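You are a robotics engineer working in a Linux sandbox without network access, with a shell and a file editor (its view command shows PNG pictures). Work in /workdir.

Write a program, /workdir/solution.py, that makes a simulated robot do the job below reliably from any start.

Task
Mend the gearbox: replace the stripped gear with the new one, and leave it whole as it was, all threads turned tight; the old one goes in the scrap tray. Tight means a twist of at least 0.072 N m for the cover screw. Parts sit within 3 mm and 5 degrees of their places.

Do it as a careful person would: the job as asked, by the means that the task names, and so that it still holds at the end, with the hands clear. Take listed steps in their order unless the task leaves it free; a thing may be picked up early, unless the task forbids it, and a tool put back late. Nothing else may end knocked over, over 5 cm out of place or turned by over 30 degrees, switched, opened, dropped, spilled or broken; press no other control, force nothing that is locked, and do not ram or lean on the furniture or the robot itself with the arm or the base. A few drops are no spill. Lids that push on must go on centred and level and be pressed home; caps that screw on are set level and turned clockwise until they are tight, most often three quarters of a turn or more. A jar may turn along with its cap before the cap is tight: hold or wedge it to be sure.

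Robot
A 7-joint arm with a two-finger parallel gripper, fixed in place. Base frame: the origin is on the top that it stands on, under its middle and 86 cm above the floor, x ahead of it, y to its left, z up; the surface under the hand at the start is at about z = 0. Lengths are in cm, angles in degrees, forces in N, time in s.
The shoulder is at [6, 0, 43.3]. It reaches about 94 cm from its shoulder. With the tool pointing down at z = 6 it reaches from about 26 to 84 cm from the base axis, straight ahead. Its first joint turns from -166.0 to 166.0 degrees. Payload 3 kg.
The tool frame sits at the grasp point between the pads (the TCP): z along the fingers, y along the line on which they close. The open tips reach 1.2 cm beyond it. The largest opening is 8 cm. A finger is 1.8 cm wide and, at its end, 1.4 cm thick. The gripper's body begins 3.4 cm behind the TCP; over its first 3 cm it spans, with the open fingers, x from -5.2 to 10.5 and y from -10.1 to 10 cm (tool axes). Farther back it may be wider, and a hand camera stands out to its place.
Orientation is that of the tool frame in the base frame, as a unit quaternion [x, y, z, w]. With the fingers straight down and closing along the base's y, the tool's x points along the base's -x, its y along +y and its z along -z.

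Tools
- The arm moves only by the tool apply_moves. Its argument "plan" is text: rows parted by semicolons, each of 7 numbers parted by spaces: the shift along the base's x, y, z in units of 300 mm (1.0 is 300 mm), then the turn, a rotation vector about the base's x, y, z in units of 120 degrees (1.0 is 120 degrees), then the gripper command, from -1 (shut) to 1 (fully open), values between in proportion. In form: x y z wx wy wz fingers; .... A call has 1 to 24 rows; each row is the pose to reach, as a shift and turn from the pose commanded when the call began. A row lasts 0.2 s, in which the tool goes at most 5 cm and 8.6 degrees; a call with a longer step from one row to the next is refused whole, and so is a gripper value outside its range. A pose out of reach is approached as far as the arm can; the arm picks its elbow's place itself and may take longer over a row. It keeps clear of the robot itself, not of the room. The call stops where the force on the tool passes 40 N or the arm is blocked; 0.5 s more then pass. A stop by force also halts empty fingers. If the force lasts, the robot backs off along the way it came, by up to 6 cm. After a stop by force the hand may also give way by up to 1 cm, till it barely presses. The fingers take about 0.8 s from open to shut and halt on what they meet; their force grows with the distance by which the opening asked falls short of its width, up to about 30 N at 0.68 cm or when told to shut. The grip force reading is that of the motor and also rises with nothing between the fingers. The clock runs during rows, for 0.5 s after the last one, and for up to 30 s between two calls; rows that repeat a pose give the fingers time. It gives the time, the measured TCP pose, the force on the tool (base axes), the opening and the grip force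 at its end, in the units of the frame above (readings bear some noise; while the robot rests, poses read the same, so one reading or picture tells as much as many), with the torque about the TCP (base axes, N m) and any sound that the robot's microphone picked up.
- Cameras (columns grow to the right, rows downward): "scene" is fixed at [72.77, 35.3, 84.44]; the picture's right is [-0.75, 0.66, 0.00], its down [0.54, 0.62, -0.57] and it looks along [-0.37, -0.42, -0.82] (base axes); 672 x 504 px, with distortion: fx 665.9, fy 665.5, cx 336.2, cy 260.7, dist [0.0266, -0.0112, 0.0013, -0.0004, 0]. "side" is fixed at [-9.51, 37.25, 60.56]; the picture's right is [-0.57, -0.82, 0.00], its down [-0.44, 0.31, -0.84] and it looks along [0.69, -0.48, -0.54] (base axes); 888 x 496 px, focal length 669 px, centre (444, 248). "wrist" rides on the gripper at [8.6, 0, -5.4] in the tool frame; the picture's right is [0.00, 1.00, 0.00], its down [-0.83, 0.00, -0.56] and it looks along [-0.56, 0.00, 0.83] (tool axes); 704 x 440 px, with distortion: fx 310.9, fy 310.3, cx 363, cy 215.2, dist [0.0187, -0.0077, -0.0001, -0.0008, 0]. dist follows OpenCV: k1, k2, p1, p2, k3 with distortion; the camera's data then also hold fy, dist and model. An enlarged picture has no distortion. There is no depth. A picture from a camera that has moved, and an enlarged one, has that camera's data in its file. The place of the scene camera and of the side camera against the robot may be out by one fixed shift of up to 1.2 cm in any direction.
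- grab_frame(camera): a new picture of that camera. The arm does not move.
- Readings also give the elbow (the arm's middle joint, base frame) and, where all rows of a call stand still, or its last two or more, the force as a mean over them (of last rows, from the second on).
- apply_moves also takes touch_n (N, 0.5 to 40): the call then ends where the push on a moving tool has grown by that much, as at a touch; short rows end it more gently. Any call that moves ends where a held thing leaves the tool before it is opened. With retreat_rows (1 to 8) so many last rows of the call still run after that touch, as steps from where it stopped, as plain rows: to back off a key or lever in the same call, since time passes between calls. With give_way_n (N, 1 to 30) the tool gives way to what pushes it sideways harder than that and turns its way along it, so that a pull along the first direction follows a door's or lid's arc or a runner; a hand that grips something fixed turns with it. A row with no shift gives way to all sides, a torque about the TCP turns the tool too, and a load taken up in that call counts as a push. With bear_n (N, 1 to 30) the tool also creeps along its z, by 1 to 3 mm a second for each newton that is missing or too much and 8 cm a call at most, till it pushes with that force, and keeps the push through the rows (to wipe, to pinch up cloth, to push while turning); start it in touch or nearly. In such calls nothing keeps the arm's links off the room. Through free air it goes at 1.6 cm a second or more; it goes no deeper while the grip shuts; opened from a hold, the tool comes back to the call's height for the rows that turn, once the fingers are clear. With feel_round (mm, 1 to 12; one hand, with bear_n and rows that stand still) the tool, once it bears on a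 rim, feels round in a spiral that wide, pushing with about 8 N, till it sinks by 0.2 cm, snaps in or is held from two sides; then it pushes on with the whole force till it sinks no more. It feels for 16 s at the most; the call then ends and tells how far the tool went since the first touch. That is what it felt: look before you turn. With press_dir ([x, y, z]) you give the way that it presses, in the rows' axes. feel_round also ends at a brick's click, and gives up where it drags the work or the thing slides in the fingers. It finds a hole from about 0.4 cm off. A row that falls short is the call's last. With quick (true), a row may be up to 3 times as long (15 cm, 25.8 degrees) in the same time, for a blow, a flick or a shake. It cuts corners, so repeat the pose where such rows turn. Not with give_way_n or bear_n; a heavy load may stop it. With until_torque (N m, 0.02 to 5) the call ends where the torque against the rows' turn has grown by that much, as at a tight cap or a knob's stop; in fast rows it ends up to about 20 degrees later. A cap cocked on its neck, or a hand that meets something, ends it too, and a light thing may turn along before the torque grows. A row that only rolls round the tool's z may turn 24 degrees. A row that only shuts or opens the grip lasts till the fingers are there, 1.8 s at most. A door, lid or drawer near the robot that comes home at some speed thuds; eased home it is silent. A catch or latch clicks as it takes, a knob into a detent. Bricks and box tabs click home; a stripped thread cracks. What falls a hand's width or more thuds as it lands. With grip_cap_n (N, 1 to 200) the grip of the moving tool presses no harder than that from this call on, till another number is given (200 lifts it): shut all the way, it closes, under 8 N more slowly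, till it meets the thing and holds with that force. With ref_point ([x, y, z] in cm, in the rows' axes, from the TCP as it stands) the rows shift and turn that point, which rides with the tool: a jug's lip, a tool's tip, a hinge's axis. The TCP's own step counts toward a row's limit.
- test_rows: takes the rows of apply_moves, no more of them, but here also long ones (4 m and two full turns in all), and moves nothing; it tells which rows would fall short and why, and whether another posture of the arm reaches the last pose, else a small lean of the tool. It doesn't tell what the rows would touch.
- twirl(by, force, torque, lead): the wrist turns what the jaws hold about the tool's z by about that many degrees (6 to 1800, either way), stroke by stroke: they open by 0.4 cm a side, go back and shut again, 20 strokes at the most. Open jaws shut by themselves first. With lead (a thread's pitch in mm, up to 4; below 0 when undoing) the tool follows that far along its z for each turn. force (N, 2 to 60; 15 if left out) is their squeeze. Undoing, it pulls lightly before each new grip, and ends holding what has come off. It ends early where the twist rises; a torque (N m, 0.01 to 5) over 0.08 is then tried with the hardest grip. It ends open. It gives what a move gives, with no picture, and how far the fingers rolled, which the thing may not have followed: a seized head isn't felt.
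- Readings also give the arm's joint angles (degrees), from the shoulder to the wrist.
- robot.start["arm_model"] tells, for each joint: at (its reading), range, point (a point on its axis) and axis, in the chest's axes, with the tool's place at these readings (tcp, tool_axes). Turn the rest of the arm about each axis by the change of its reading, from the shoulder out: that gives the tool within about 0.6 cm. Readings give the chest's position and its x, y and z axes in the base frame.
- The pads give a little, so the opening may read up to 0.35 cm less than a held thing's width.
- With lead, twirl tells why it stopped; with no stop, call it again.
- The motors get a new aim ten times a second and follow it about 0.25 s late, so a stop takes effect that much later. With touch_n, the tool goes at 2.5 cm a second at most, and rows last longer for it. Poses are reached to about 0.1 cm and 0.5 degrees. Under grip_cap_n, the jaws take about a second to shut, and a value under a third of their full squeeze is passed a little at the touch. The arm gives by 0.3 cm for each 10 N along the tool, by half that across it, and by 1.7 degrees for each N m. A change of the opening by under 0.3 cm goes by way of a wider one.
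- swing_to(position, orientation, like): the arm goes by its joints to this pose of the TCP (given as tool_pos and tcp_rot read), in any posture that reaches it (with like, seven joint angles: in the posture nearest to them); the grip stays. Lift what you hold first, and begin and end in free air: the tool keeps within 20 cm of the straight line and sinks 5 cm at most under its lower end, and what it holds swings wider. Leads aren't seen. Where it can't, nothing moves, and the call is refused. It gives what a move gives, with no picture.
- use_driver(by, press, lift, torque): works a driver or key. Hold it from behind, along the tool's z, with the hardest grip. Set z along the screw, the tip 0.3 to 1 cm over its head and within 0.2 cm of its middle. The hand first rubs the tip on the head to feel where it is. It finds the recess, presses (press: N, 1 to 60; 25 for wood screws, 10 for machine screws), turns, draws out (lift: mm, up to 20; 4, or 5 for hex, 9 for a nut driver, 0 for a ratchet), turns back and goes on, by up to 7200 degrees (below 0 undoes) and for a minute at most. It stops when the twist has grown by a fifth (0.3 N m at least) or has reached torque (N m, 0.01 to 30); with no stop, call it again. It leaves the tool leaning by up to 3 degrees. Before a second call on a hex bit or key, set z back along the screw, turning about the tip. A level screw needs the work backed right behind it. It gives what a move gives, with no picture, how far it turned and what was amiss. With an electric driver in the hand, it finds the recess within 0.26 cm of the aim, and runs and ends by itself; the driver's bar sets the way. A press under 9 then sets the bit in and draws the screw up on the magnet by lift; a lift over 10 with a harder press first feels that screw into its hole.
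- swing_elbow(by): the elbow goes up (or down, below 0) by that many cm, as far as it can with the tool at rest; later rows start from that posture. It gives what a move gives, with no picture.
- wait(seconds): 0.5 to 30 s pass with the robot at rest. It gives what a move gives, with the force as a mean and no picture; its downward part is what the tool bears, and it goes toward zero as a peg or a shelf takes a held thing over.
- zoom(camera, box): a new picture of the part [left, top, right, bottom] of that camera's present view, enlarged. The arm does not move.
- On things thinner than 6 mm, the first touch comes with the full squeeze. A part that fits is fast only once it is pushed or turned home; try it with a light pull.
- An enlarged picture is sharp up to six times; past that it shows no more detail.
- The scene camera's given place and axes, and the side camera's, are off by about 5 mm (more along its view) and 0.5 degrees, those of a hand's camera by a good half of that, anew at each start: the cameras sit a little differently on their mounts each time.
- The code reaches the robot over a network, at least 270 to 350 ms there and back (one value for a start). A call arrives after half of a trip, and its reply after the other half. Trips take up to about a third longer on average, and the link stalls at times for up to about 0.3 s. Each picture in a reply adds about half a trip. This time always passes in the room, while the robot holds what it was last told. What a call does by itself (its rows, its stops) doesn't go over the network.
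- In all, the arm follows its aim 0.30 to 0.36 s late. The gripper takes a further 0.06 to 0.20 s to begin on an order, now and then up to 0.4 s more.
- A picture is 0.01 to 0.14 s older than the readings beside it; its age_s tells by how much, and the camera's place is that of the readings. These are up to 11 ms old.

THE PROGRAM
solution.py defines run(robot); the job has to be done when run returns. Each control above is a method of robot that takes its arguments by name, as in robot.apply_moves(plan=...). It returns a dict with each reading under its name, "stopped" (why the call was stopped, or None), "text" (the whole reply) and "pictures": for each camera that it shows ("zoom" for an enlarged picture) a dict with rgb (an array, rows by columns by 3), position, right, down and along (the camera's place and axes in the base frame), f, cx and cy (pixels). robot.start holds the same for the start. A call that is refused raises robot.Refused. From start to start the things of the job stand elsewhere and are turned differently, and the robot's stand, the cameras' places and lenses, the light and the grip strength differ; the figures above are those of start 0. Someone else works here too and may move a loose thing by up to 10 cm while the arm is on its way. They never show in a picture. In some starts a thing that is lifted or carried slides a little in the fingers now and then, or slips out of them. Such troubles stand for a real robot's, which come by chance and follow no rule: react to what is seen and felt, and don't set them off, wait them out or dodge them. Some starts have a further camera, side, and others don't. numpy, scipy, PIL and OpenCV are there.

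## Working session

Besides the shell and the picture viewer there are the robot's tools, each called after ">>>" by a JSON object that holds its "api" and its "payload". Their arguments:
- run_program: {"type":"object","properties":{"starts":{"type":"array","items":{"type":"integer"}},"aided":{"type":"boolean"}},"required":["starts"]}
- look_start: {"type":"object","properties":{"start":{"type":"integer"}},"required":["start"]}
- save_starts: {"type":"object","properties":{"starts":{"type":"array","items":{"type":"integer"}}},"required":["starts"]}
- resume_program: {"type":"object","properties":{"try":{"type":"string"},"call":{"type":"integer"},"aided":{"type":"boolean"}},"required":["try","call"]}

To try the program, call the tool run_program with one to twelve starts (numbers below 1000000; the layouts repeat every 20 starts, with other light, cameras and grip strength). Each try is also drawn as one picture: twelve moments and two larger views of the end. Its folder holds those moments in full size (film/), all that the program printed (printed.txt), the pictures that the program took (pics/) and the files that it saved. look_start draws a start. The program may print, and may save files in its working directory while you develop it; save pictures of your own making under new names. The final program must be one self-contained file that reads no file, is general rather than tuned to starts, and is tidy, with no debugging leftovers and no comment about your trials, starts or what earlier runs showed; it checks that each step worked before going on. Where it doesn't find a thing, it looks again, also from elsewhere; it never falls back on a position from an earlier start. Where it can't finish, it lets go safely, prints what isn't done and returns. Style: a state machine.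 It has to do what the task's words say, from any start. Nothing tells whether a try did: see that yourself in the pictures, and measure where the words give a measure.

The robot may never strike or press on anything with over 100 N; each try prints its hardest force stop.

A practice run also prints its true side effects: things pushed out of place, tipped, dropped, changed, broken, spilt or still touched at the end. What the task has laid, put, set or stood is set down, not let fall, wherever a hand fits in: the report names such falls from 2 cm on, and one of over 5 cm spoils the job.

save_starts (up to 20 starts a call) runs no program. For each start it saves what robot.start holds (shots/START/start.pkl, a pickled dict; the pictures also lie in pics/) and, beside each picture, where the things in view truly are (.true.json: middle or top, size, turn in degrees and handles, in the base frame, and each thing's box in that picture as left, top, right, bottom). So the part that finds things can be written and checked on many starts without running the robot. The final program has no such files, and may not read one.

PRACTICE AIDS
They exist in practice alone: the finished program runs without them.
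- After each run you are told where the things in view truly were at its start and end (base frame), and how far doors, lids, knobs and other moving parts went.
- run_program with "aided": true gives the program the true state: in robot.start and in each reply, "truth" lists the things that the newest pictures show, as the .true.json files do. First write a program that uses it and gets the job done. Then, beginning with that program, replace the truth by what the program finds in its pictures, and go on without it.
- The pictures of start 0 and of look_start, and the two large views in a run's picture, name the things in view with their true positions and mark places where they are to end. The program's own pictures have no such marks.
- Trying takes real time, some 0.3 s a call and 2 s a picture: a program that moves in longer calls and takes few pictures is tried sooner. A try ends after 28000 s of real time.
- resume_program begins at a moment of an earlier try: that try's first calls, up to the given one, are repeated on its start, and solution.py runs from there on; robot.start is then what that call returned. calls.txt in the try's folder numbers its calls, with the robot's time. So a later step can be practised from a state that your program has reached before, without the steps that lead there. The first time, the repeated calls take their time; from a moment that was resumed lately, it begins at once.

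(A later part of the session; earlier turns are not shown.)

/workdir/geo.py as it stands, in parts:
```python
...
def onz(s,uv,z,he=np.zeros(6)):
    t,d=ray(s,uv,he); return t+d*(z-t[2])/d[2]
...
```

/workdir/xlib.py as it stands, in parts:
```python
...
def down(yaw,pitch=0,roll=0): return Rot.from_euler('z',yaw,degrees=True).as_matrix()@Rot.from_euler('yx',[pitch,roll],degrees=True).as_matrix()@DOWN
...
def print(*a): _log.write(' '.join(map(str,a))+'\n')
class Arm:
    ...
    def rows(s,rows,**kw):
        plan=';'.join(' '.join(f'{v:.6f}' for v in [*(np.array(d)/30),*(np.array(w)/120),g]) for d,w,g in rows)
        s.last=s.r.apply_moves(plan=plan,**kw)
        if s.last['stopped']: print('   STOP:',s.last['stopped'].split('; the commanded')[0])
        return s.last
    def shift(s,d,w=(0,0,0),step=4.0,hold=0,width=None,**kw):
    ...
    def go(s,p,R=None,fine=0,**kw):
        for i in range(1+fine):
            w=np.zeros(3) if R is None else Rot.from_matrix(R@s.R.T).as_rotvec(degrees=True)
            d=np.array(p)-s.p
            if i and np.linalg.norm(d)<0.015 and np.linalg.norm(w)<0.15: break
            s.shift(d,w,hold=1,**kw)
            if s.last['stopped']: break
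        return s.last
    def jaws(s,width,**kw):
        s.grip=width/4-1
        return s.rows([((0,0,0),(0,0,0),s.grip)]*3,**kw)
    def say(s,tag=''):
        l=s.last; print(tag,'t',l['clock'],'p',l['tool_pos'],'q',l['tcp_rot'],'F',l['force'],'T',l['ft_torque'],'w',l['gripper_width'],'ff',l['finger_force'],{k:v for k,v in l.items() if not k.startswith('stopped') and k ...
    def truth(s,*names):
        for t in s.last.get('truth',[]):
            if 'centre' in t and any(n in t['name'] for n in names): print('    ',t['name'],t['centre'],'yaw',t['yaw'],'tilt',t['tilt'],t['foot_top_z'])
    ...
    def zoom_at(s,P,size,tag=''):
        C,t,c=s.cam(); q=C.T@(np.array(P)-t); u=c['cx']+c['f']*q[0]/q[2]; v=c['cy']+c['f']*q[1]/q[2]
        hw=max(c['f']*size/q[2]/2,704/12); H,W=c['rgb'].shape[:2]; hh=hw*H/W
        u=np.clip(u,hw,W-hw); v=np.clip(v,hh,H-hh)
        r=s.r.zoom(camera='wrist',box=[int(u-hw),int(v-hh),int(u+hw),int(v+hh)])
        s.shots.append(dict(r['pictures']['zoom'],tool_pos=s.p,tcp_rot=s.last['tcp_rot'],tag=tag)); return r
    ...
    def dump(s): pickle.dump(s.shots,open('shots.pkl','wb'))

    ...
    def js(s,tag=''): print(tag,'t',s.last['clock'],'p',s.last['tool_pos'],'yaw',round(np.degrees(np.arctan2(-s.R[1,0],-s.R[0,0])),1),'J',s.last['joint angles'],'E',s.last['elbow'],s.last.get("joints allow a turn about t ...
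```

```bash
cd /workdir; for d in runs/007*; do echo $d; cat $d/log.txt | cut -c1-170 | sed '10,13d;21,24d'; done
```

```text
runs/007_start12
start t 0.0 p [34.96, 27.69, 38.03] yaw -0.0 J [42.1, -22.0, 1.6, 149.7, 0.8, 52.3, 43.1] E [2.7, -2.71, 75.58] None
over t 4.4 p [55.96, -4.75, 34.15] yaw -0.1 J [20.7, -1.1, -26.2, 134.0, -0.6, 47.0, -4.9] E [13.49, -1.12, 75.08] [120.0, -200.0]
low t 6.8 p [48.82, -5.29, 14.72] yaw -0.0 J [15.5, 19.1, -18.0, 148.1, 23.2, 14.8, -24.0] E [23.72, 2.41, 70.36] [170.0, -250.0]
swung t 8.1 p [48.82, -5.28, 14.73] yaw -0.0 J [15.5, 19.1, -18.0, 148.1, 23.2, 14.9, -24.0] E [23.72, 2.41, 70.36] None
None
roll -96 t 9.8 p [48.7, -5.03, 14.77] yaw -96.3 J [37.0, 23.2, -35.6, 146.4, 43.9, 19.3, 57.8] E [23.81, 7.59, 69.63] [80.0, -340.0]
roll 192 t 12.5 p [48.7, -4.98, 14.82] yaw 96.5 J [-5.8, 17.3, -0.7, 149.4, 0.5, 13.1, -103.4] E [23.06, -1.64, 71.19] [270.0, -150.0]
roll -192 t 15.0 p [48.6, -5.06, 14.8] yaw -96.0 J [35.6, 22.7, -34.5, 146.7, 42.7, 19.0, 58.2] E [23.78, 7.21, 69.77] [80.0, -340.0]
roll 96 t 16.8 p [48.56, -4.98, 14.79] yaw 0.5 J [16.2, 18.7, -18.2, 148.6, 22.3, 14.8, -23.2] E [23.62, 2.37, 70.82] [170.0, -250.0]
low t 27.5 p [63.16, -4.8, 14.93] yaw -0.2 J [15.3, 33.5, -18.9, 120.3, 21.5, 29.5, -19.4] E [29.88, 3.8, 65.48] [160.0, -240.0]
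swung t 29.0 p [63.23, -4.8, 14.97] yaw -0.3 J [2.1, 31.8, -6.4, 120.8, 7.1, 27.7, -9.4] E [29.66, -0.12, 65.88] None
None
roll -96 t 30.8 p [63.21, -4.89, 14.97] yaw -96.6 J [20.6, 34.8, -24.1, 119.7, 27.4, 30.9, 73.1] E [29.84, 5.39, 65.25] [60.0, -340.0]
roll 192 t 33.3 p [63.22, -4.93, 14.98] yaw 96.2 J [-18.7, 32.4, 12.9, 120.7, -15.3, 28.2, -90.5] E [29.26, -6.1, 65.65] [260.0, -150.0]
roll -192 t 35.9 p [63.22, -4.9, 15.02] yaw -96.5 J [20.6, 34.8, -24.2, 119.6, 27.5, 31.2, 72.8] E [29.84, 5.27, 64.91] [60.0, -340.0]
roll 96 t 37.6 p [63.25, -4.9, 15.0] yaw -0.2 J [1.6, 31.8, -6.1, 120.7, 6.4, 27.9, -8.9] E [29.76, -0.22, 65.96] [160.0, -240.0]
low t 51.1 p [82.15, -0.28, 8.0] yaw 0.2 J [2.6, 69.1, -4.5, 60.8, 5.9, 49.9, -3.0] E [38.49, 0.88, 46.93] [130.0, -220.0]
low t 55.8 p [78.41, -10.48, 7.83] yaw -0.1 J [-4.7, 62.6, -4.7, 74.0, 6.2, 43.5, -11.2] E [37.65, -3.28, 50.61] [150.0, -220.0]
low t 61.0 p [55.98, -4.94, 14.96] yaw -0.2 J [1.5, 24.2, -6.1, 135.6, 7.7, 20.7, -11.1] E [26.51, -0.27, 68.75] [170.0, -250.0]
low t 65.1 p [48.64, -5.01, 15.12] yaw -0.2 J [1.3, 17.0, -6.5, 149.3, 7.5, 14.2, -11.9] E [23.01, -0.74, 71.08] [170.0, -250.0]
runs/007_start5
start t 0.0 p [44.05, 4.92, 35.62] yaw -0.0 J [4.8, -22.8, 2.6, 154.3, 1.3, 48.4, 6.4] E [1.07, -0.01, 75.46] None
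over t 3.3 p [35.78, -4.81, 33.82] yaw -0.0 J [-3.7, -38.6, -6.4, 168.9, -5.2, 49.6, -5.3] E [-7.09, 0.18, 73.05] [180.0, -250.0]
low t 7.0 p [31.42, -4.93, 21.67] yaw -0.1 J [-67.3, -83.8, 90.9, 173.8, 90.2, 83.7, -61.0] E [1.44, 32.22, 46.86] [180.0, -140.0]
swung t 8.4 p [31.44, -4.9, 21.68] yaw -0.1 J [-67.3, -78.1, 89.3, 173.8, 88.0, 78.3, -60.9] E [1.73, 31.82, 49.96] None
None
roll -96 t 10.2 p [31.48, -4.96, 21.79] yaw -96.2 J [-67.4, -83.6, 90.6, 173.7, 89.8, 83.6, 35.0] E [1.46, 32.01, 46.49] [80.0, -240.0]
roll 192 t 12.8 p [31.44, -5.08, 21.84] yaw 96.2 J [-67.4, -85.1, 90.9, 173.7, 90.1, 84.8, -157.2] E [1.76, 32.37, 45.8] [270.0, -50.0]
roll -192 t 15.4 p [31.46, -5.0, 21.83] yaw -96.5 J [-67.4, -84.5, 90.7, 173.7, 90.0, 84.4, 35.3] E [1.77, 32.45, 46.3] [80.0, -240.0]
roll 96 t 17.2 p [31.44, -4.98, 21.87] yaw 0.5 J [-67.7, -80.5, 89.3, 173.6, 88.1, 80.8, -61.6] E [1.61, 31.95, 48.44] [180.0, -140.0]
low t 28.0 p [43.15, -4.97, 15.15] yaw -0.3 J [-90.8, -79.3, 103.6, 151.4, 96.7, 73.9, -61.4] E [14.45, 31.32, 47.4] [180.0, -150.0]
swung t 30.2 p [43.15, -5.0, 15.15] yaw -0.3 J [-110.2, -34.1, 117.6, 152.4, 72.7, 31.1, -57.5] E [20.19, 17.1, 67.3] None
None
roll -96 t 32.0 p [43.22, -4.87, 15.02] yaw -96.8 J [-103.9, -43.4, 112.6, 151.4, 79.0, 40.1, 36.6] E [19.25, 21.41, 64.03] [80.0, -280.0]
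roll 192 t 34.6 p [43.19, -4.86, 15.03] yaw 95.8 J [-121.2, -25.1, 127.1, 153.5, 62.9, 22.5, -148.1] E [20.95, 12.03, 69.8] [270.0, -90.0]
roll -192 t 37.4 p [43.2, -4.76, 15.0] yaw -96.6 J [-103.7, -43.3, 112.6, 151.5, 79.2, 40.0, 36.3] E [19.12, 21.52, 64.13] [80.0, -280.0]
roll 96 t 39.2 p [43.21, -4.82, 14.99] yaw -0.3 J [-109.8, -34.9, 117.6, 152.1, 73.7, 31.8, -58.0] E [20.18, 17.26, 66.99] [180.0, -180.0]
low t 53.1 p [62.05, -0.61, 8.02] yaw -0.0 J [-129.3, -59.2, 131.3, 114.5, 70.1, 43.2, -43.2] E [29.89, 19.36, 55.07] [160.0, -180.0]
low t 57.9 p [58.41, -10.17, 7.96] yaw 0.1 J [-136.7, -57.9, 130.6, 119.3, 72.7, 42.5, -56.1] E [31.71, 15.62, 55.59] [170.0, -170.0]
low t 63.3 p [35.91, -4.85, 15.09] yaw 0.1 J [-101.7, -27.4, 113.8, 163.4, 79.9, 25.0, -64.2] E [16.92, 15.68, 69.82] [180.0, -170.0]
low t 67.6 p [28.57, -4.88, 15.0] yaw 0.0 J [-84.0, -33.0, 104.6, 173.5, 94.5, 32.1, -72.0] E [11.9, 19.55, 68.42] [190.0, -130.0]
runs/007_start7
start t 0.0 p [6.97, 38.67, 39.24] yaw -0.0 J [69.0, -27.0, 19.2, 150.6, 10.4, 55.6, 80.3] E [0.95, -6.13, 75.22] None
over t 4.9 p [4.92, 55.88, 34.14] yaw 90.0 J [70.8, 8.4, 20.7, 122.6, -3.6, 49.5, 3.6] E [7.47, 12.76, 73.39] [110.0, -210.0]
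low t 7.3 p [4.87, 48.67, 15.07] yaw 89.8 J [76.2, 23.0, 12.8, 138.3, -14.9, 20.0, 12.1] E [8.71, 19.37, 69.1] [150.0, -250.0]
swung t 8.7 p [4.87, 48.68, 15.09] yaw 89.8 J [76.2, 23.0, 12.9, 138.3, -14.8, 20.0, 12.1] E [8.72, 19.36, 68.96] None
None
roll -96 t 10.5 p [4.81, 48.71, 14.97] yaw -6.5 J [96.1, 22.6, -4.0, 138.5, 5.8, 19.4, 93.5] E [4.82, 19.61, 69.4] [60.0, -350.0]
roll 192 t 13.1 p [4.8, 48.69, 14.9] yaw -173.7 J [56.5, 27.0, 30.0, 136.7, -35.2, 23.4, -69.7] E [13.95, 19.83, 68.32] [250.0, -160.0]
roll -192 t 15.8 p [4.9, 48.65, 14.86] yaw -6.3 J [97.1, 22.7, -4.9, 138.6, 7.3, 19.0, 92.1] E [3.92, 19.81, 69.36] [60.0, -350.0]
roll 96 t 17.7 p [4.83, 48.6, 14.81] yaw 90.3 J [76.0, 23.5, 13.0, 138.1, -16.5, 20.0, 13.2] E [9.1, 20.0, 69.18] [150.0, -250.0]
low t 28.7 p [5.0, 63.25, 15.06] yaw 89.9 J [78.3, 39.5, 12.9, 107.0, -14.4, 35.3, 10.3] E [9.29, 25.87, 62.64] [150.0, -240.0]
swung t 30.2 p [5.0, 63.24, 15.07] yaw 89.9 J [78.3, 39.4, 12.9, 107.1, -14.4, 35.2, 10.3] E [9.29, 25.87, 62.64] None
None
roll -96 t 32.1 p [5.01, 63.24, 15.06] yaw -6.7 J [95.3, 38.5, -4.5, 107.7, 5.7, 33.8, 93.8] E [4.09, 26.26, 63.13] [50.0, -340.0]
roll 192 t 34.7 p [5.01, 63.18, 15.07] yaw -173.9 J [62.3, 43.8, 29.9, 105.9, -33.2, 39.5, -74.4] E [14.84, 25.62, 61.26] [240.0, -150.0]
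roll -192 t 37.4 p [5.02, 63.14, 15.02] yaw -6.7 J [96.2, 38.5, -5.5, 107.8, 6.9, 33.9, 93.0] E [3.57, 25.83, 62.9] [50.0, -340.0]
roll 96 t 39.3 p [4.92, 63.18, 15.06] yaw 89.8 J [77.5, 39.5, 13.7, 107.2, -14.9, 35.3, 10.5] E [9.83, 26.26, 62.63] [150.0, -240.0]
low t 53.3 p [0.79, 80.21, 15.66] yaw 90.2 J [90.3, 81.1, 12.2, 27.0, -12.4, 72.6, 5.9] E [4.15, 32.57, 40.14] [120.0, -220.0]
low t 58.2 p [10.37, 78.34, 7.98] yaw 89.6 J [81.8, 78.3, 11.0, 43.9, -12.8, 58.5, 1.2] E [9.01, 32.69, 41.98] [120.0, -220.0]
low t 63.9 p [4.81, 55.87, 14.96] yaw 90.0 J [76.2, 30.9, 13.7, 123.8, -15.9, 27.1, 12.3] E [9.54, 23.06, 66.23] [150.0, -250.0]
low t 68.1 p [4.87, 48.64, 15.01] yaw 90.0 J [74.7, 23.3, 14.1, 138.2, -16.9, 20.1, 13.6] E [9.13, 19.88, 69.14] [150.0, -250.0]
```

```bash
cd /workdir
cat > kin.py <<'E'
import numpy as np,pickle
from scipy.spatial.transform import Rotation as Rot
from scipy.optimize import least_squares
np.set_printoptions(precision=1,suppress=True,linewidth=160)
st=pickle.load(open('shots/0/start.pkl','rb')); M=st['arm_model']; chest=np.array(st['chest position'])
def fk(q):
    R=np.eye(3); t=np.zeros(3); pts=[]
    for a,a0,p,ax in zip(q,M['at'],M['point'],M['axis']):
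        pts.append(R@p+t+chest); Q=Rot.from_rotvec(np.radians(a-a0)*np.array(ax)).as_matrix(); t=t+R@(p-Q@p); R=R@Q
    return R@M['tcp']+t+chest,R@np.array(M['tool_axes']).T,pts
if __name__=='__main__':
    for J,p,E in (([-84.0, -33.0, 104.6, 173.5, 94.5, 32.1, -72.0],[28.57, -4.88, 15.0],[11.9, 19.55, 68.42]),([2.6, 69.1, -4.5, 60.8, 5.9, 49.9, -3.0],[82.15, -0.28, 8.0],[38.49, 0.88, 46.93])):
        a,R,pts=fk(J); print(a,p,pts[3],E)
    lo,hi=np.array(M['range']).T
    for P in ([28.6,-4.9,9.9],[28.6,-4.9,14],[32.8,-4.9,11],[32.8,-4.9,16],[35.9,-4.9,20],[21,-13,2],[21,-13,6],[38.6,-4.9,10],[38.6,-4.9,15],[60,-5,5],[82,0,4]):
        print(P)
        for lean in (0,8,14,20):
            P=np.array(P,float); d=P[:2]-[6,0]; n=np.array([-d[1],d[0],0])/np.linalg.norm(d)
            def f(q):
                a,R,pts=fk(q); return np.r_[a-P,Rot.from_matrix(R@np.diag([-1,1,-1])).as_rotvec()*30,.2*((pts[3]-[6,0,0])@n-lean)]
            r=least_squares(f,[30,30,-30,140,30,30,-30],bounds=(lo,hi)); print('   ',lean,r.x,np.abs(r.fun[:6]).max().round(2),fk(r.x)[2][3])
E
python3 kin.py; python3 - <<'E'
from geo import *
for k,pts in ((0,[(412,140),(596,282),(594,272),(413,131)]),(4,[(414,145),(619,249),(618,262)]),(7,[(361,177),(546,228),(547,238),(535,213)]),(8,[(392,224),(603,328),(602,343)])):
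    s=pickle.load(open(f'shots/{k}/start.pkl','rb'))['pictures']['scene']
    print(k,[onz(s,p,10)[:2].round(1).tolist() for p in pts],[onz(s,p,7.5)[:2].round(1).tolist() for p in pts])
E
```

```text
[28.6 -4.9 15. ] [28.57, -4.88, 15.0] [12.  19.7 68.7] [11.9, 19.55, 68.42]
[82.2 -0.2  8.1] [82.15, -0.28, 8.0] [38.5  0.8 46.9] [38.49, 0.88, 46.93]
[28.6, -4.9, 9.9]
    0 [  -9.8   25.1    2.9  151.3  164.    -3.8 -171.2] 0.1 [26.6 -3.1 68.4]
    8 [  14.5   23.    -7.5  159.2  124.7    3.5 -117. ] 0.0 [25.5  4.  69.2]
    14 [ 42.2  25.5 -29.3 163.  114.4  13.4 -99.6] 0.0 [23.6 10.5 68.7]
    20 [ 64.3  32.9 -45.9 165.3 111.4  24.8 -89.9] 0.0 [20.9 17.2 66.7]
[28.6, -4.9, 14]
    0 [-35.7  12.9  43.  171.3  84.8  -8.8 -78.2] 0.0 [19.8 -3.  72.8]
    8 [ 40.4  10.9 -28.6 170.7  92.8   5.2 -80.6] 0.0 [18.5  5.5 73. ]
    14 [ 74.3  19.2 -58.8 171.2  95.1  16.4 -78.3] 0.0 [16.7 12.  71.7]
    20 [ 88.6  31.1 -68.6 171.9  97.8  29.  -75.7] 0.0 [14.1 18.7 68.8]
[32.8, -4.9, 11]
    0 [ -12.2   25.9    6.3  144.7  164.    -9.9 -170.8] 0.02 [26.9 -3.6 68.2]
    8 [ 19.4  20.4 -10.1 160.3  96.9   3.5 -86.9] 0.0 [24.1  4.8 70.1]
    14 [ 48.2  24.9 -35.8 161.3  97.5  14.4 -82.8] 0.0 [22.5 11.2 69.2]
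    20 [ 67.7  33.7 -51.7 162.2  99.5  26.2 -79.3] 0.0 [20.3 17.7 66.7]
[32.8, -4.9, 16]
    0 [ 37.6   3.8 -35.5 174.   41.7   3.8 -39.5] 0.21 [15.9  1.6 74.4]
    8 [ 74.1   9.9 -65.7 171.3  63.4  10.1 -54.4] 0.0 [15.6  6.4 73.9]
    14 [ 85.9  20.5 -73.7 169.3  77.   20.1 -63. ] 0.0 [14.8 12.6 72.1]
    20 [ 92.5  32.8 -77.  168.5  84.9  32.  -66.1] 0.0 [13.2 19.  68.9]
[35.9, -4.9, 20]
    0 [ -9.3  -8.   -0.1 173.3  -0.   14.7  -9.3] 0.0 [ 9.7 -0.6 75.7]
    8 [-62.5 -14.   65.6 170.9  41.2  19.6 -37. ] 0.0 [10.7  7.3 74.8]
    14 [106.1  23.8 -98.5 168.6  59.   27.7 -49. ] 0.0 [10.6 13.4 72.7]
    20 [102.7  35.9 -92.3 167.   70.7  38.3 -56.1] 0.0 [10.  19.6 69.1]
[21, -13, 2]
    0 [ -31.1   40.5   -3.1  149.5  164.    10.2 -197.7] 0.4 [ 28.7 -14.2  62. ]
    8 [ -21.5   40.9   -6.9  150.6  158.    12.2 -185.2] 0.0 [ 30.6 -10.8  61.8]
    14 [  -5.6   42.1  -14.3  153.2  146.    17.3 -163.5] 0.0 [32.8 -4.7 61.4]
    20 [  11.3   45.3  -23.1  156.   138.1   24.6 -146.1] 0.0 [33.9  2.3 60.2]
[21, -13, 6]
    0 [ -32.6   32.    -1.9  153.6  164.     5.6 -198.2] 0.28 [ 25.9 -13.   65.8]
    8 [ -18.5   32.1   -7.8  155.7  151.2    8.6 -176.6] 0.0 [28.1 -8.6 65.7]
    14 [   0.8   33.4  -18.5  159.1  137.6   15.  -153.3] 0.0 [30.  -2.3 65.4]
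    20 [  20.8   37.7  -30.4  162.2  130.    23.8 -136.6] 0.0 [30.8  5.  64. ]
[38.6, -4.9, 10]
    0 [ -8.6  21.6  -0.  163.4  -0.1  -5.   -8.4] 0.0 [25.1 -2.9 69.7]
    8 [ 19.2  24.3 -11.9 154.9  76.    5.  -67.6] 0.0 [25.8  5.1 68.8]
    14 [ 43.   29.2 -33.2 153.7  85.7  15.5 -72.2] 0.0 [24.8 11.3 67.5]
    20 [ 60.8  37.8 -48.4 153.6  91.6  27.3 -72.7] 0.0 [22.9 17.7 64.9]
[38.6, -4.9, 15]
    0 [ -8.6   8.6   0.  166.8  -0.    4.6  -8.5] 0.0 [18.7 -1.9 73.3]
    8 [ 45.3  14.1 -40.1 162.5  54.   11.2 -47.5] 0.0 [19.5  6.1 72.4]
    14 [ 66.4  23.  -57.8 160.1  70.4  20.5 -58.4] 0.0 [19.  12.2 70.7]
    20 [ 77.9  34.4 -67.  158.9  80.1  31.8 -63.2] 0.0 [17.7 18.5 67.6]
[60, -5, 5]
    0 [ -5.3  43.2   0.  122.   -0.   14.8  -5.3] 0.0 [33.5 -2.5 60.7]
    8 [ 16.   45.8 -16.7 119.7  37.8  19.6 -32. ] 0.0 [33.7  5.5 59.7]
    14 [ 31.4  51.5 -31.2 117.2  58.6  28.3 -44.5] 0.0 [33.1 11.6 57.5]
    20 [ 45.8  61.5 -46.1 115.5  75.2  40.9 -51.3] 0.0 [31.5 17.7 53.3]
[82, 0, 4]
    0 [-0.  75.2  0.  55.4 -0.  49.4  0. ] 0.0 [38.7  0.  43.4]
    8 [ 26.7  90.5 -57.   51.4  68.3  64.4 -19.9] 0.0 [37.3  8.  38.5]
    14 [ 32.2  99.  -74.5  53.5  88.2  71.9 -22.3] 0.32 [36.4  9.7 36.2]
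    20 [ 33.8  99.  -74.8  56.   89.3  71.7 -23.3] 0.64 [36.1 10.6 36.2]
0 [[15.3, -12.3], [15.4, 22.3], [14.3, 21.1], [13.8, -13.6]] [[13.3, -13.9], [13.5, 21.8], [12.3, 20.6], [11.8, -15.3]]
4 [[12.9, -14.3], [13.6, 21.2], [16.0, 22.4]] [[9.6, -16.8], [10.3, 20.3], [12.9, 21.5]]
7 [[12.9, 23.1], [-20.7, 20.6], [-21.6, 23.1], [-17.9, 17.4]] [[14.7, 19.7], [-20.3, 17.1], [-21.2, 19.7], [-17.3, 13.8]]
8 [[12.3, -14.4], [13.9, 21.8], [16.7, 23.1]] [[8.6, -17.7], [10.3, 20.4], [13.3, 21.9]]
```

```bash
cd /workdir
python3 - <<'E'
s=open('xlib.py').read()
s=s.replace("""            d=np.array(p)-s.p
""","""            d=np.array(p)-s.p
            if abs(w[2])>60:
                j7=s.last['joint angles'][6]; alt=w*(1-360/np.linalg.norm(w))
                if abs(j7-alt[2]+45)<abs(j7-w[2]+45): w=alt
""")
s=s.replace("""    def jaws(s""","""    def posture(s,p,R,M,swivel=25):
        from scipy.optimize import least_squares
        chest=np.array(s.last['chest position']); lo,hi=np.array(M['range']).T
        def fk(q):
            A=np.eye(3); t=np.zeros(3); pts=[]
            for a,a0,pt,ax in zip(q,M['at'],M['point'],M['axis']):
                pts.append(A@pt+t+chest); Q=Rot.from_rotvec(np.radians(a-a0)*np.array(ax)).as_matrix(); t=t+A@(pt-Q@pt); A=A@Q
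            return A@M['tcp']+t+chest,A@np.array(M['tool_axes']).T,pts
        def f(q):
            a,A,pts=fk(q); n=np.cross([0,0,1],pts[5]-pts[0]); n/=np.linalg.norm(n); u=np.cross(pts[5]-pts[0],n); u/=np.linalg.norm(u); e=pts[3]-pts[0]
            return np.r_[a-p,Rot.from_matrix(A@R.T).as_rotvec()*30,.1*(np.degrees(np.arctan2(e@n,e@u))-swivel)]
        az=np.degrees(np.arctan2(p[1],p[0]-6))
        q=least_squares(f,[az+50,30,-40,130,50,30,-40],bounds=(lo,hi)).x; print('like',q)
        s.last=s.r.swing_to(position=[float(x) for x in p],orientation=[float(x) for x in Rot.from_matrix(R).as_quat()],like=[float(x) for x in q]); s.js('swung')
    def roll(s,t,dz=0,pre=[],post=[],**kw):
        n=int(np.ceil(abs(t)/23.5))
        return s.rows(pre+[((0,0,dz*(i+1)/n),(0,0,t*(i+1)/n),s.grip) for i in range(n)]+post,**kw)
    @property
    def yaw(s): return np.degrees(np.arctan2(-s.R[1,0],-s.R[0,0]))
    def jaws(s""")
open('xlib.py','w').write(s)
E
cat > e.py <<'E'
def run(robot):
    a=Arm(robot); Z=(0,0,0)
    T={t['name']:t for t in robot.start['truth'] if 'centre' in t}
    G=np.array(T['stripped gear']['centre']); G[2]=0; psi=round((T['stripped gear']['yaw']+180)%360); psi=psi-360 if psi>180 else psi
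    Rg=Rot.from_euler('z',psi,degrees=True).as_matrix(); W=lambda u,v,z:G+Rg@[u,v,z]
    a.go([*a.p[:2],34]); a.go(W(10,0,32),down(psi)); a.posture(W(10,0,24),down(psi),robot.start['arm_model'])
    a.jaws(1.8); a.go(W(7.3,0,14))
    for u,h in ((7.3,24.6),(-7.3,20.6)):
        a.go(W(u,0,13.2)); a.js('above'); a.roll(np.clip(a.last['joint angles'][6]-45,-200,200)); a.js('wound')
        a.go(W(u,0,9.9),down(a.yaw),fine=2); a.say('at screw')
        tot=0
        while tot<3000:
            a.grip=-1; a.roll(211,.047,pre=[(Z,Z,-1)]); tot+=211; a.say(f'stroke {tot}')
            if tot>1800:
                a.shift([0,0,.5],step=.1,touch_n=5); a.say('pull'); a.truth('cover screw')
                if not a.last['stopped']: break
            a.grip=1.7/4-1; tgt=W(u,0,max(9.9,9.8+tot/360*.08))
            a.rows([(Z,Z,a.grip),(tgt-a.p,Z,a.grip)]); a.roll(-211); a.say(' back')
        a.js('out'); a.shift([0,0,1.5]); a.go(W(u,3.2,12.5)); a.go(W(8,3.2,13),down(psi)); a.truth('cover screw'); a.zoom_at(a.p+[0,0,-1.5],4)
        a.go(W(h,-.8,12)); a.go(W(h,-.8,4.7),down(psi),fine=3); a.say('over'); a.zoom_at(a.p+[0,0,-2],4)
        a.shift([0,0,-1.9],step=.15,touch_n=4); a.say('in'); a.truth('cover screw'); a.zoom_at(a.p+[0,0,-1.5],4)
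        a.jaws(1.8); a.shift([0,0,3]); a.truth('cover screw');a.zoom_at(W(h,-.8,2),4)
        a.go(W(h,-.8,14)); a.js('parked')
    a.dump()
E
cat xlib.py e.py > solution.py
```

```text
(no output)
```

>>> {"api": "run_program", "payload": {"starts": [0,5,7], "aided": true}}

```text
start 0: the program ran to its end; ended at 329 s after 141 calls; force stops 2, the hardest at 40 N; side effects: pressed on riser with the arm or base; picture: runs/008_start0/film.png
truly, at the start (base frame, cm): black gear middle [53.7, -4.9, 6.4], turned 180.0 degrees; new gear middle [69.9, -0.4, 1.5], turned 180.0 degrees; brass output gear middle [47.8, -4.9, 8.4], turned 180.0 degrees; gearbox cover middle [50.9, -4.9, 8.9], turned 180.0 degrees; cover screw middle [58.2, -4.9, 8.2], turned -180.0 degrees; cover screw middle [43.6, -4.9, 8.2], turned -180.0 degrees; stripped gear middle [50.9, -4.9, 6.7], turned 180.0 degrees; scrap tray top [25.4, -10.6, 0.4], turned -172.0 degrees; leaflet middle [46.0, -32.2, 13.3], turned -171.0 degrees; scrap tray middle [25.4, -10.6, 1.3], turned -172.0 degrees; cross screwdriver middle [24.6, -0.7, 1.5], turned 175.0 degrees; black wall adapter middle [65.0, -55.3, 17.0], turned 180.0 degrees
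truly, at the end (base frame, cm): black gear middle [53.7, -4.9, 6.4], turned 180.0 degrees; new gear middle [69.9, -0.4, 1.5], turned 180.0 degrees; brass output gear middle [47.8, -4.9, 8.4], turned -180.0 degrees; gearbox cover middle [50.9, -4.9, 8.9], turned -180.0 degrees; cover screw middle [75.4, -5.6, 1.4], turned 117.0 degrees; cover screw middle [71.6, -5.8, 1.4], turned 116.0 degrees; stripped gear middle [50.9, -4.9, 6.7], turned 180.0 degrees; scrap tray top [25.4, -10.6, 0.4], turned -172.0 degrees; leaflet middle [46.0, -32.2, 13.3], turned -171.0 degrees

start 5: the program ran to its end; ended at 282 s after 124 calls; force stops 3, the hardest at 40 N; side effects: none; picture: runs/008_start5/film.png
truly, at the start (base frame, cm): black gear middle [38.7, -4.9, 6.4], turned 180.0 degrees; new gear middle [54.9, -0.4, 1.5], turned 180.0 degrees; brass output gear middle [32.8, -4.9, 8.4], turned 180.0 degrees; gearbox cover middle [35.9, -4.9, 8.9], turned 180.0 degrees; cover screw middle [43.2, -4.9, 8.2], turned 180.0 degrees; cover screw middle [28.6, -4.9, 8.2], turned 180.0 degrees; stripped gear middle [35.9, -4.9, 6.7], turned 180.0 degrees; scrap tray top [23.4, -13.8, 0.4], turned 160.0 degrees; cross screwdriver middle [23.1, 2.6, 1.5], turned -147.0 degrees; scrap tray middle [23.4, -13.8, 1.3], turned 160.0 degrees
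truly, at the end (base frame, cm): black gear middle [38.7, -4.9, 6.4], turned 180.0 degrees; new gear middle [54.9, -0.4, 1.5], turned 180.0 degrees; brass output gear middle [32.8, -4.9, 8.4], turned -180.0 degrees; gearbox cover middle [35.9, -5.0, 8.9], turned -180.0 degrees; cover screw middle [58.9, -3.7, 0.7], turned -101.0 degrees; cover screw middle [56.5, -5.7, 1.4], turned 154.0 degrees; stripped gear middle [35.9, -4.9, 6.7], turned 180.0 degrees; leaflet middle [37.1, -34.9, 13.3], turned 177.0 degrees; cross screwdriver middle [23.1, 2.6, 1.5], turned -147.0 degrees; scrap tray middle [23.4, -13.8, 1.3], turned 160.0 degrees

start 7: the program ran to its end; ended at 297 s after 127 calls; force stops 0; side effects: none; picture: runs/008_start7/film.png
truly, at the start (base frame, cm): black gear middle [4.9, 58.7, 6.4], turned -90.0 degrees; new gear middle [0.4, 74.9, 1.5], turned -90.0 degrees; brass output gear middle [4.9, 52.8, 8.4], turned -90.0 degrees; gearbox cover middle [4.9, 55.9, 8.9], turned -90.0 degrees; cover screw middle [4.9, 63.2, 8.2], turned -90.0 degrees; cover screw middle [4.9, 48.6, 8.2], turned -90.0 degrees; stripped gear middle [4.9, 55.9, 6.7], turned -90.0 degrees; scrap tray top [8.0, 32.1, 0.4], turned -90.0 degrees; scrap tray middle [8.0, 32.1, 1.3], turned -90.0 degrees; leaflet middle [28.7, 51.9, 13.3], turned -92.0 degrees; cross screwdriver middle [-6.9, 34.7, 1.5], turned -113.0 degrees
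truly, at the end (base frame, cm): black gear middle [4.9, 58.7, 6.4], turned -90.0 degrees; new gear middle [0.4, 74.9, 1.5], turned -90.0 degrees; brass output gear middle [4.9, 52.8, 8.4], turned -90.0 degrees; gearbox cover middle [4.9, 55.9, 8.9], turned -91.0 degrees; cover screw middle [5.6, 79.5, 2.6], turned -110.0 degrees; cover screw middle [5.6, 76.5, 1.4], turned -86.0 degrees; stripped gear middle [4.9, 55.9, 6.7], turned -90.0 degrees; scrap tray top [8.0, 32.1, 0.4], turned -90.0 degrees; leaflet middle [28.7, 51.9, 13.3], turned -92.0 degrees; cross screwdriver middle [-6.9, 34.7, 1.5], turned -113.0 degrees
```

```bash
cd /workdir; cat runs/008_start5/log.txt | sed 's/q \[[^]]*\]//' | cut -c1-150 | head -75
```

```text
like [ 91.464  24.982 -91.359 152.948  45.067  36.618 -38.86 ]
swung t 7.0 p [45.88, -4.87, 24.01] yaw -0.0 J [91.8, 24.6, -91.7, 153.1, 44.6, 36.3, -38.5] E [13.74, 13.22, 72.36] None
above t 12.3 p [43.16, -4.84, 13.06] yaw -0.1 J [54.8, 29.1, -47.5, 151.4, 70.4, 22.3, -57.7] E [22.87, 13.06, 68.08] [180.0, -250.0]
wound t 14.3 p [43.29, -4.7, 13.12] yaw -102.9 J [65.1, 36.6, -56.4, 150.4, 77.2, 30.5, 42.3] E [21.69, 17.52, 66.14] [80.0, -350.0]
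at screw t 18.5 p [43.15, -4.86, 9.86]  F [1.1, 1.4, 0.3] T [0.02, 0.04, -0.01] w 1.84 ff 0.1 {}
stroke 211 t 22.0 p [43.24, -4.94, 9.97]  F [-3.7, -1.8, 3.0] T [-0.03, 0.04, -0.01] w 0.79 ff 20.7 {}
   STOP: stopped in row 4: the force on the tool passed its limit at 40 N (the readings are from after the stop)
 back t 25.6 p [43.07, -4.81, 9.85]  F [0.3, 0.3, -0.1] T [0.03, 0.01, -0.01] w 1.66 ff 0.1 {'stops so far': '1, the hardest at 40 N'}
stroke 422 t 30.7 p [43.19, -4.93, 9.85]  F [2.3, -1.5, -0.7] T [-0.01, -0.04, -0.02] w 0.81 ff 20.9 {'out of reach, approached as far as the arm can'
 back t 35.1 p [43.13, -4.76, 10.03]  F [1.1, 0.4, -0.4] T [0.01, -0.01, -0.03] w 1.71 ff 0.0 {'stops so far': '1, the hardest at 40 N'}
stroke 633 t 38.3 p [43.18, -4.99, 10.09]  F [2.5, -4.5, 2.8] T [-0.05, 0.01, -0.01] w 0.76 ff 21.1 {'stops so far': '1, the hardest at 40 N'}
 back t 43.1 p [43.17, -4.67, 9.9]  F [0.6, -0.3, 0.2] T [-0.02, -0.02, -0.03] w 1.67 ff 0.1 {'stops so far': '1, the hardest at 40 N'}
stroke 844 t 46.5 p [43.2, -4.98, 9.97]  F [-0.1, -6.1, 3.6] T [-0.11, -0.03, -0.05] w 0.82 ff 21.1 {'stops so far': '1, the hardest at 40 N'}
 back t 51.3 p [43.12, -4.64, 9.89]  F [0.1, 0.1, -0.3] T [0.01, 0.0, 0.02] w 1.7 ff 0.1 {'stops so far': '1, the hardest at 40 N'}
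stroke 1055 t 55.0 p [43.16, -5.05, 9.94]  F [3.0, -8.0, -0.9] T [-0.11, -0.01, 0.01] w 0.83 ff 21.0 {'stops so far': '1, the hardest at 40 N'}
 back t 59.9 p [43.2, -4.42, 10.1]  F [-0.1, -0.5, -0.5] T [0.01, -0.01, -0.01] w 1.72 ff 0.2 {'stops so far': '1, the hardest at 40 N'}
stroke 1266 t 63.4 p [43.16, -5.01, 10.14]  F [-1.4, -13.2, 0.4] T [-0.12, 0.04, -0.01] w 0.84 ff 21.1 {'stops so far': '1, the hardest at 40 N'}
 back t 68.4 p [43.25, -4.34, 10.08]  F [0.4, 0.2, 0.0] T [0.01, 0.03, 0.01] w 1.71 ff 0.0 {'stops so far': '1, the hardest at 40 N'}
stroke 1477 t 72.0 p [43.18, -4.89, 10.09]  F [-1.0, -12.8, 1.0] T [-0.18, 0.0, 0.0] w 0.81 ff 21.0 {'stops so far': '1, the hardest at 40 N'}
 back t 76.8 p [43.17, -4.37, 10.23]  F [0.0, 0.5, 0.7] T [0.01, 0.02, -0.01] w 1.72 ff 0.0 {'stops so far': '1, the hardest at 40 N'}
stroke 1688 t 80.0 p [43.2, -4.88, 10.27]  F [-2.4, -12.3, 4.7] T [-0.15, 0.01, -0.02] w 0.76 ff 21.2 {'stops so far': '1, the hardest at 40 N'}
 back t 85.2 p [43.24, -4.38, 10.13]  F [0.5, -0.4, 0.6] T [0.02, 0.02, -0.02] w 1.67 ff 0.1 {'stops so far': '1, the hardest at 40 N'}
stroke 1899 t 88.6 p [43.21, -4.91, 10.15]  F [-0.2, -12.6, -0.4] T [-0.11, 0.0, -0.02] w 0.81 ff 21.5 {'stops so far': '1, the hardest at 40 N'}
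   STOP: stopped in row 4: the force on the tool changed by as much as was asked
pull t 90.2 p [43.2, -4.83, 10.18]  F [0.2, 0.0, 0.5] T [0.01, -0.02, -0.02] w 0.81 ff 20.8 {'stops so far': '1, the hardest at 40 N'}
     cover screw [43.2, -4.9, 8.6] yaw 7.0 tilt 0 [7.8, 9.4]
     cover screw [28.6, -4.9, 8.2] yaw 180.0 tilt 0 [7.4, 9.0]
 back t 95.0 p [43.2, -4.93, 10.2]  F [-0.2, -0.4, -0.1] T [0.0, -0.04, -0.01] w 1.69 ff 0.0 {'stops so far': '1, the hardest at 40 N'}
stroke 2110 t 98.2 p [43.19, -4.91, 10.32]  F [-0.4, 0.0, 0.8] T [0.04, -0.02, -0.01] w 0.78 ff 21.0 {'stops so far': '1, the hardest at 40 N'}
   STOP: stopped in row 4: the force on the tool changed by as much as was asked
pull t 99.8 p [43.19, -4.92, 10.33]  F [-0.1, -0.4, 1.0] T [0.01, 0.0, -0.01] w 0.78 ff 21.0 {'stops so far': '1, the hardest at 40 N'}
     cover screw [43.2, -4.9, 8.6] yaw -140.0 tilt 0 [7.8, 9.4]
     cover screw [28.6, -4.9, 8.2] yaw 180.0 tilt 0 [7.4, 9.0]
 back t 104.5 p [43.24, -4.96, 10.29]  F [0.7, 0.1, -0.3] T [-0.02, 0.03, -0.02] w 1.67 ff 0.1 {'stops so far': '1, the hardest at 40 N'}
stroke 2321 t 108.1 p [43.19, -4.92, 10.33]  F [-2.5, 1.0, 0.8] T [0.03, 0.02, -0.03] w 0.81 ff 21.3 {'stops so far': '1, the hardest at 40 N'}
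   STOP: stopped in row 4: the force on the tool changed by as much as was asked
pull t 109.8 p [43.18, -4.92, 10.33]  F [-0.6, 0.7, 1.4] T [0.0, -0.02, 0.03] w 0.81 ff 21.0 {'stops so far': '1, the hardest at 40 N'}
     cover screw [43.2, -4.9, 8.7] yaw 67.0 tilt 0 [7.9, 9.5]
     cover screw [28.6, -4.9, 8.2] yaw 180.0 tilt 0 [7.4, 9.0]
 back t 114.5 p [43.29, -4.87, 10.44]  F [-0.6, 0.2, -0.3] T [0.0, 0.02, -0.04] w 1.7 ff 0.1 {'stops so far': '1, the hardest at 40 N'}
stroke 2532 t 117.9 p [43.21, -4.96, 10.48]  F [-2.8, -1.1, -0.1] T [-0.01, -0.02, -0.02] w 0.72 ff 20.6 {'stops so far': '1, the hardest at 40 N'}
pull t 119.9 p [43.24, -4.87, 10.85]  F [0.3, -0.7, -0.2] T [-0.01, 0.01, 0.04] w 0.72 ff 21.5 {'the forearm leant on something, up to 6 N': '', 'stop
     cover screw [43.2, -4.8, 9.1] yaw -80.0 tilt 1 [8.2, 9.9]
     cover screw [28.6, -4.9, 8.2] yaw 180.0 tilt 0 [7.4, 9.0]
out t 119.9 p [43.24, -4.87, 10.85] yaw -99.5 J [-84.5, 49.2, 58.9, 148.1, -89.6, 40.6, -208.7] E [15.89, -26.29, 61.1] [330.0, 0.0]
     cover screw [43.9, -1.6, 11.3] yaw 24.0 tilt 12 [10.4, 12.2]
     cover screw [28.6, -4.9, 8.2] yaw 180.0 tilt 0 [7.4, 9.0]
over t 140.1 p [60.49, -5.7, 4.69]  F [-0.6, 0.0, -0.3] T [-0.04, -0.01, 0.03] w 0.71 ff 21.4 {'hardest press of base, trunk or arm so far': '48 N', '
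   STOP: stopped in row 4: the force on the tool changed by as much as was asked
in t 142.4 p [60.51, -5.59, 4.38]  F [0.0, 0.1, 0.7] T [0.01, 0.0, 0.02] w 0.72 ff 20.8 {'hardest press of base, trunk or arm so far': '48 N', 'stops 
     cover screw [60.6, -5.6, 2.6] yaw 23.0 tilt 12 [1.7, 3.5]
     cover screw [28.6, -4.9, 8.2] yaw 180.0 tilt 0 [7.4, 9.0]
     cover screw [58.9, -3.7, 0.7] yaw -101.0 tilt 78 [0.0, 1.5]
     cover screw [28.6, -4.9, 8.2] yaw 180.0 tilt 0 [7.4, 9.0]
parked t 148.0 p [60.47, -5.75, 13.97] yaw 0.0 J [-63.9, 52.7, 56.1, 120.8, -65.7, 46.3, 35.2] E [24.61, -22.04, 58.98] [160.0, -240.0]
above t 151.1 p [28.58, -4.86, 13.33] yaw 0.0 J [-78.1, 15.7, 40.4, 169.5, -97.7, 10.1, 59.1] E [14.02, -13.13, 72.05] [20.0, -270.0]
wound t 152.3 p [28.64, -4.88, 13.3] yaw 14.3 J [-76.6, 15.5, 39.0, 169.3, -97.3, 9.8, 44.6] E [14.33, -12.99, 72.16] [30.0, -260.0]
at screw t 156.5 p [28.66, -4.94, 9.85]  F [0.1, 0.4, 0.3] T [0.01, 0.03, 0.04] w 1.76 ff 0.0 {'hardest press of base, trunk or arm so far': '48 N', '
stroke 211 t 159.7 p [28.57, -4.94, 9.92]  F [-4.7, -4.7, 0.4] T [-0.04, 0.01, 0.01] w 0.82 ff 20.7 {'hardest press of base, trunk or arm so far': '48
   STOP: stopped in row 4: the force on the tool passed its limit at 40 N (the readings are from after the stop)
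 back t 163.3 p [28.68, -4.74, 9.85]  F [-0.2, 1.0, -0.4] T [-0.01, -0.01, 0.01] w 1.71 ff 0.1 {'hardest press of base, trunk or arm so far': '48 N', 
stroke 422 t 166.3 p [28.47, -4.89, 9.91]  F [-9.8, -12.0, 0.7] T [-0.16, 0.13, -0.04] w 0.81 ff 21.3 {'out of reach, approached as far as the arm can
 back t 171.3 p [28.88, -4.64, 9.83]  F [-0.1, 0.2, 0.3] T [0.02, -0.02, -0.01] w 1.66 ff 0.1 {'hardest press of base, trunk or arm so far': '48 N', '
stroke 633 t 174.9 p [28.5, -4.89, 9.93]  F [-9.1, -9.2, 2.0] T [-0.14, 0.08, -0.02] w 0.79 ff 21.0 {'hardest press of base, trunk or arm so far': '48
 back t 179.7 p [28.93, -4.67, 9.93]  F [-0.5, 0.3, 1.0] T [-0.01, -0.07, 0.0] w 1.71 ff 0.1 {'hardest press of base, trunk or arm so far': '48 N', 's
   STOP: stopped in row 1: the force on the tool passed its limit at 40 N (the readings are from after the stop)
stroke 844 t 181.0 p [28.76, -5.01, 9.88]  F [-2.0, -0.8, 1.5] T [0.01, 0.01, -0.06] w 0.8 ff 21.3 {'hardest press of base, trunk or arm so far': '48 
   STOP: stopped in row 9: the arm was blocked (forearm on something outside)
 back t 186.2 p [28.63, -4.84, 10.11]  F [-0.6, -0.8, 0.9] T [-0.01, -0.03, -0.01] w 1.69 ff 0.1 {'out of reach, approached as far as the arm can': "r
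stroke 1055 t 189.4 p [28.62, -4.93, 10.15]  F [-4.5, -2.1, 0.0] T [0.0, 0.07, 0.0] w 0.76 ff 20.5 {'the forearm leant on something, up to 40 N': '', 
   STOP: stopped in row 9: the arm was blocked (forearm on something outside)
 back t 195.5 p [28.61, -4.97, 10.04]  F [-0.1, 0.0, 0.5] T [-0.01, -0.01, 0.01] w 1.67 ff 0.1 {'the forearm leant on something, up to 43 N': '', 'har
stroke 1266 t 198.8 p [28.54, -4.89, 10.08]  F [1.2, 3.7, 0.3] T [0.09, 0.0, 0.02] w 0.82 ff 20.9 {'hardest press of base, trunk or arm so far': '48 N
 back t 203.2 p [28.7, -4.98, 10.12]  F [0.3, -0.8, -0.1] T [0.0, -0.03, 0.0] w 1.72 ff 0.0 {'hardest press of base, trunk or arm so far': '48 N', 'st
stroke 1477 t 206.6 p [28.48, -4.85, 10.2]  F [-8.4, 3.1, 1.2] T [0.02, 0.13, 0.02] w 0.78 ff 21.2 {'hardest press of base, trunk or arm so far': '48 
```

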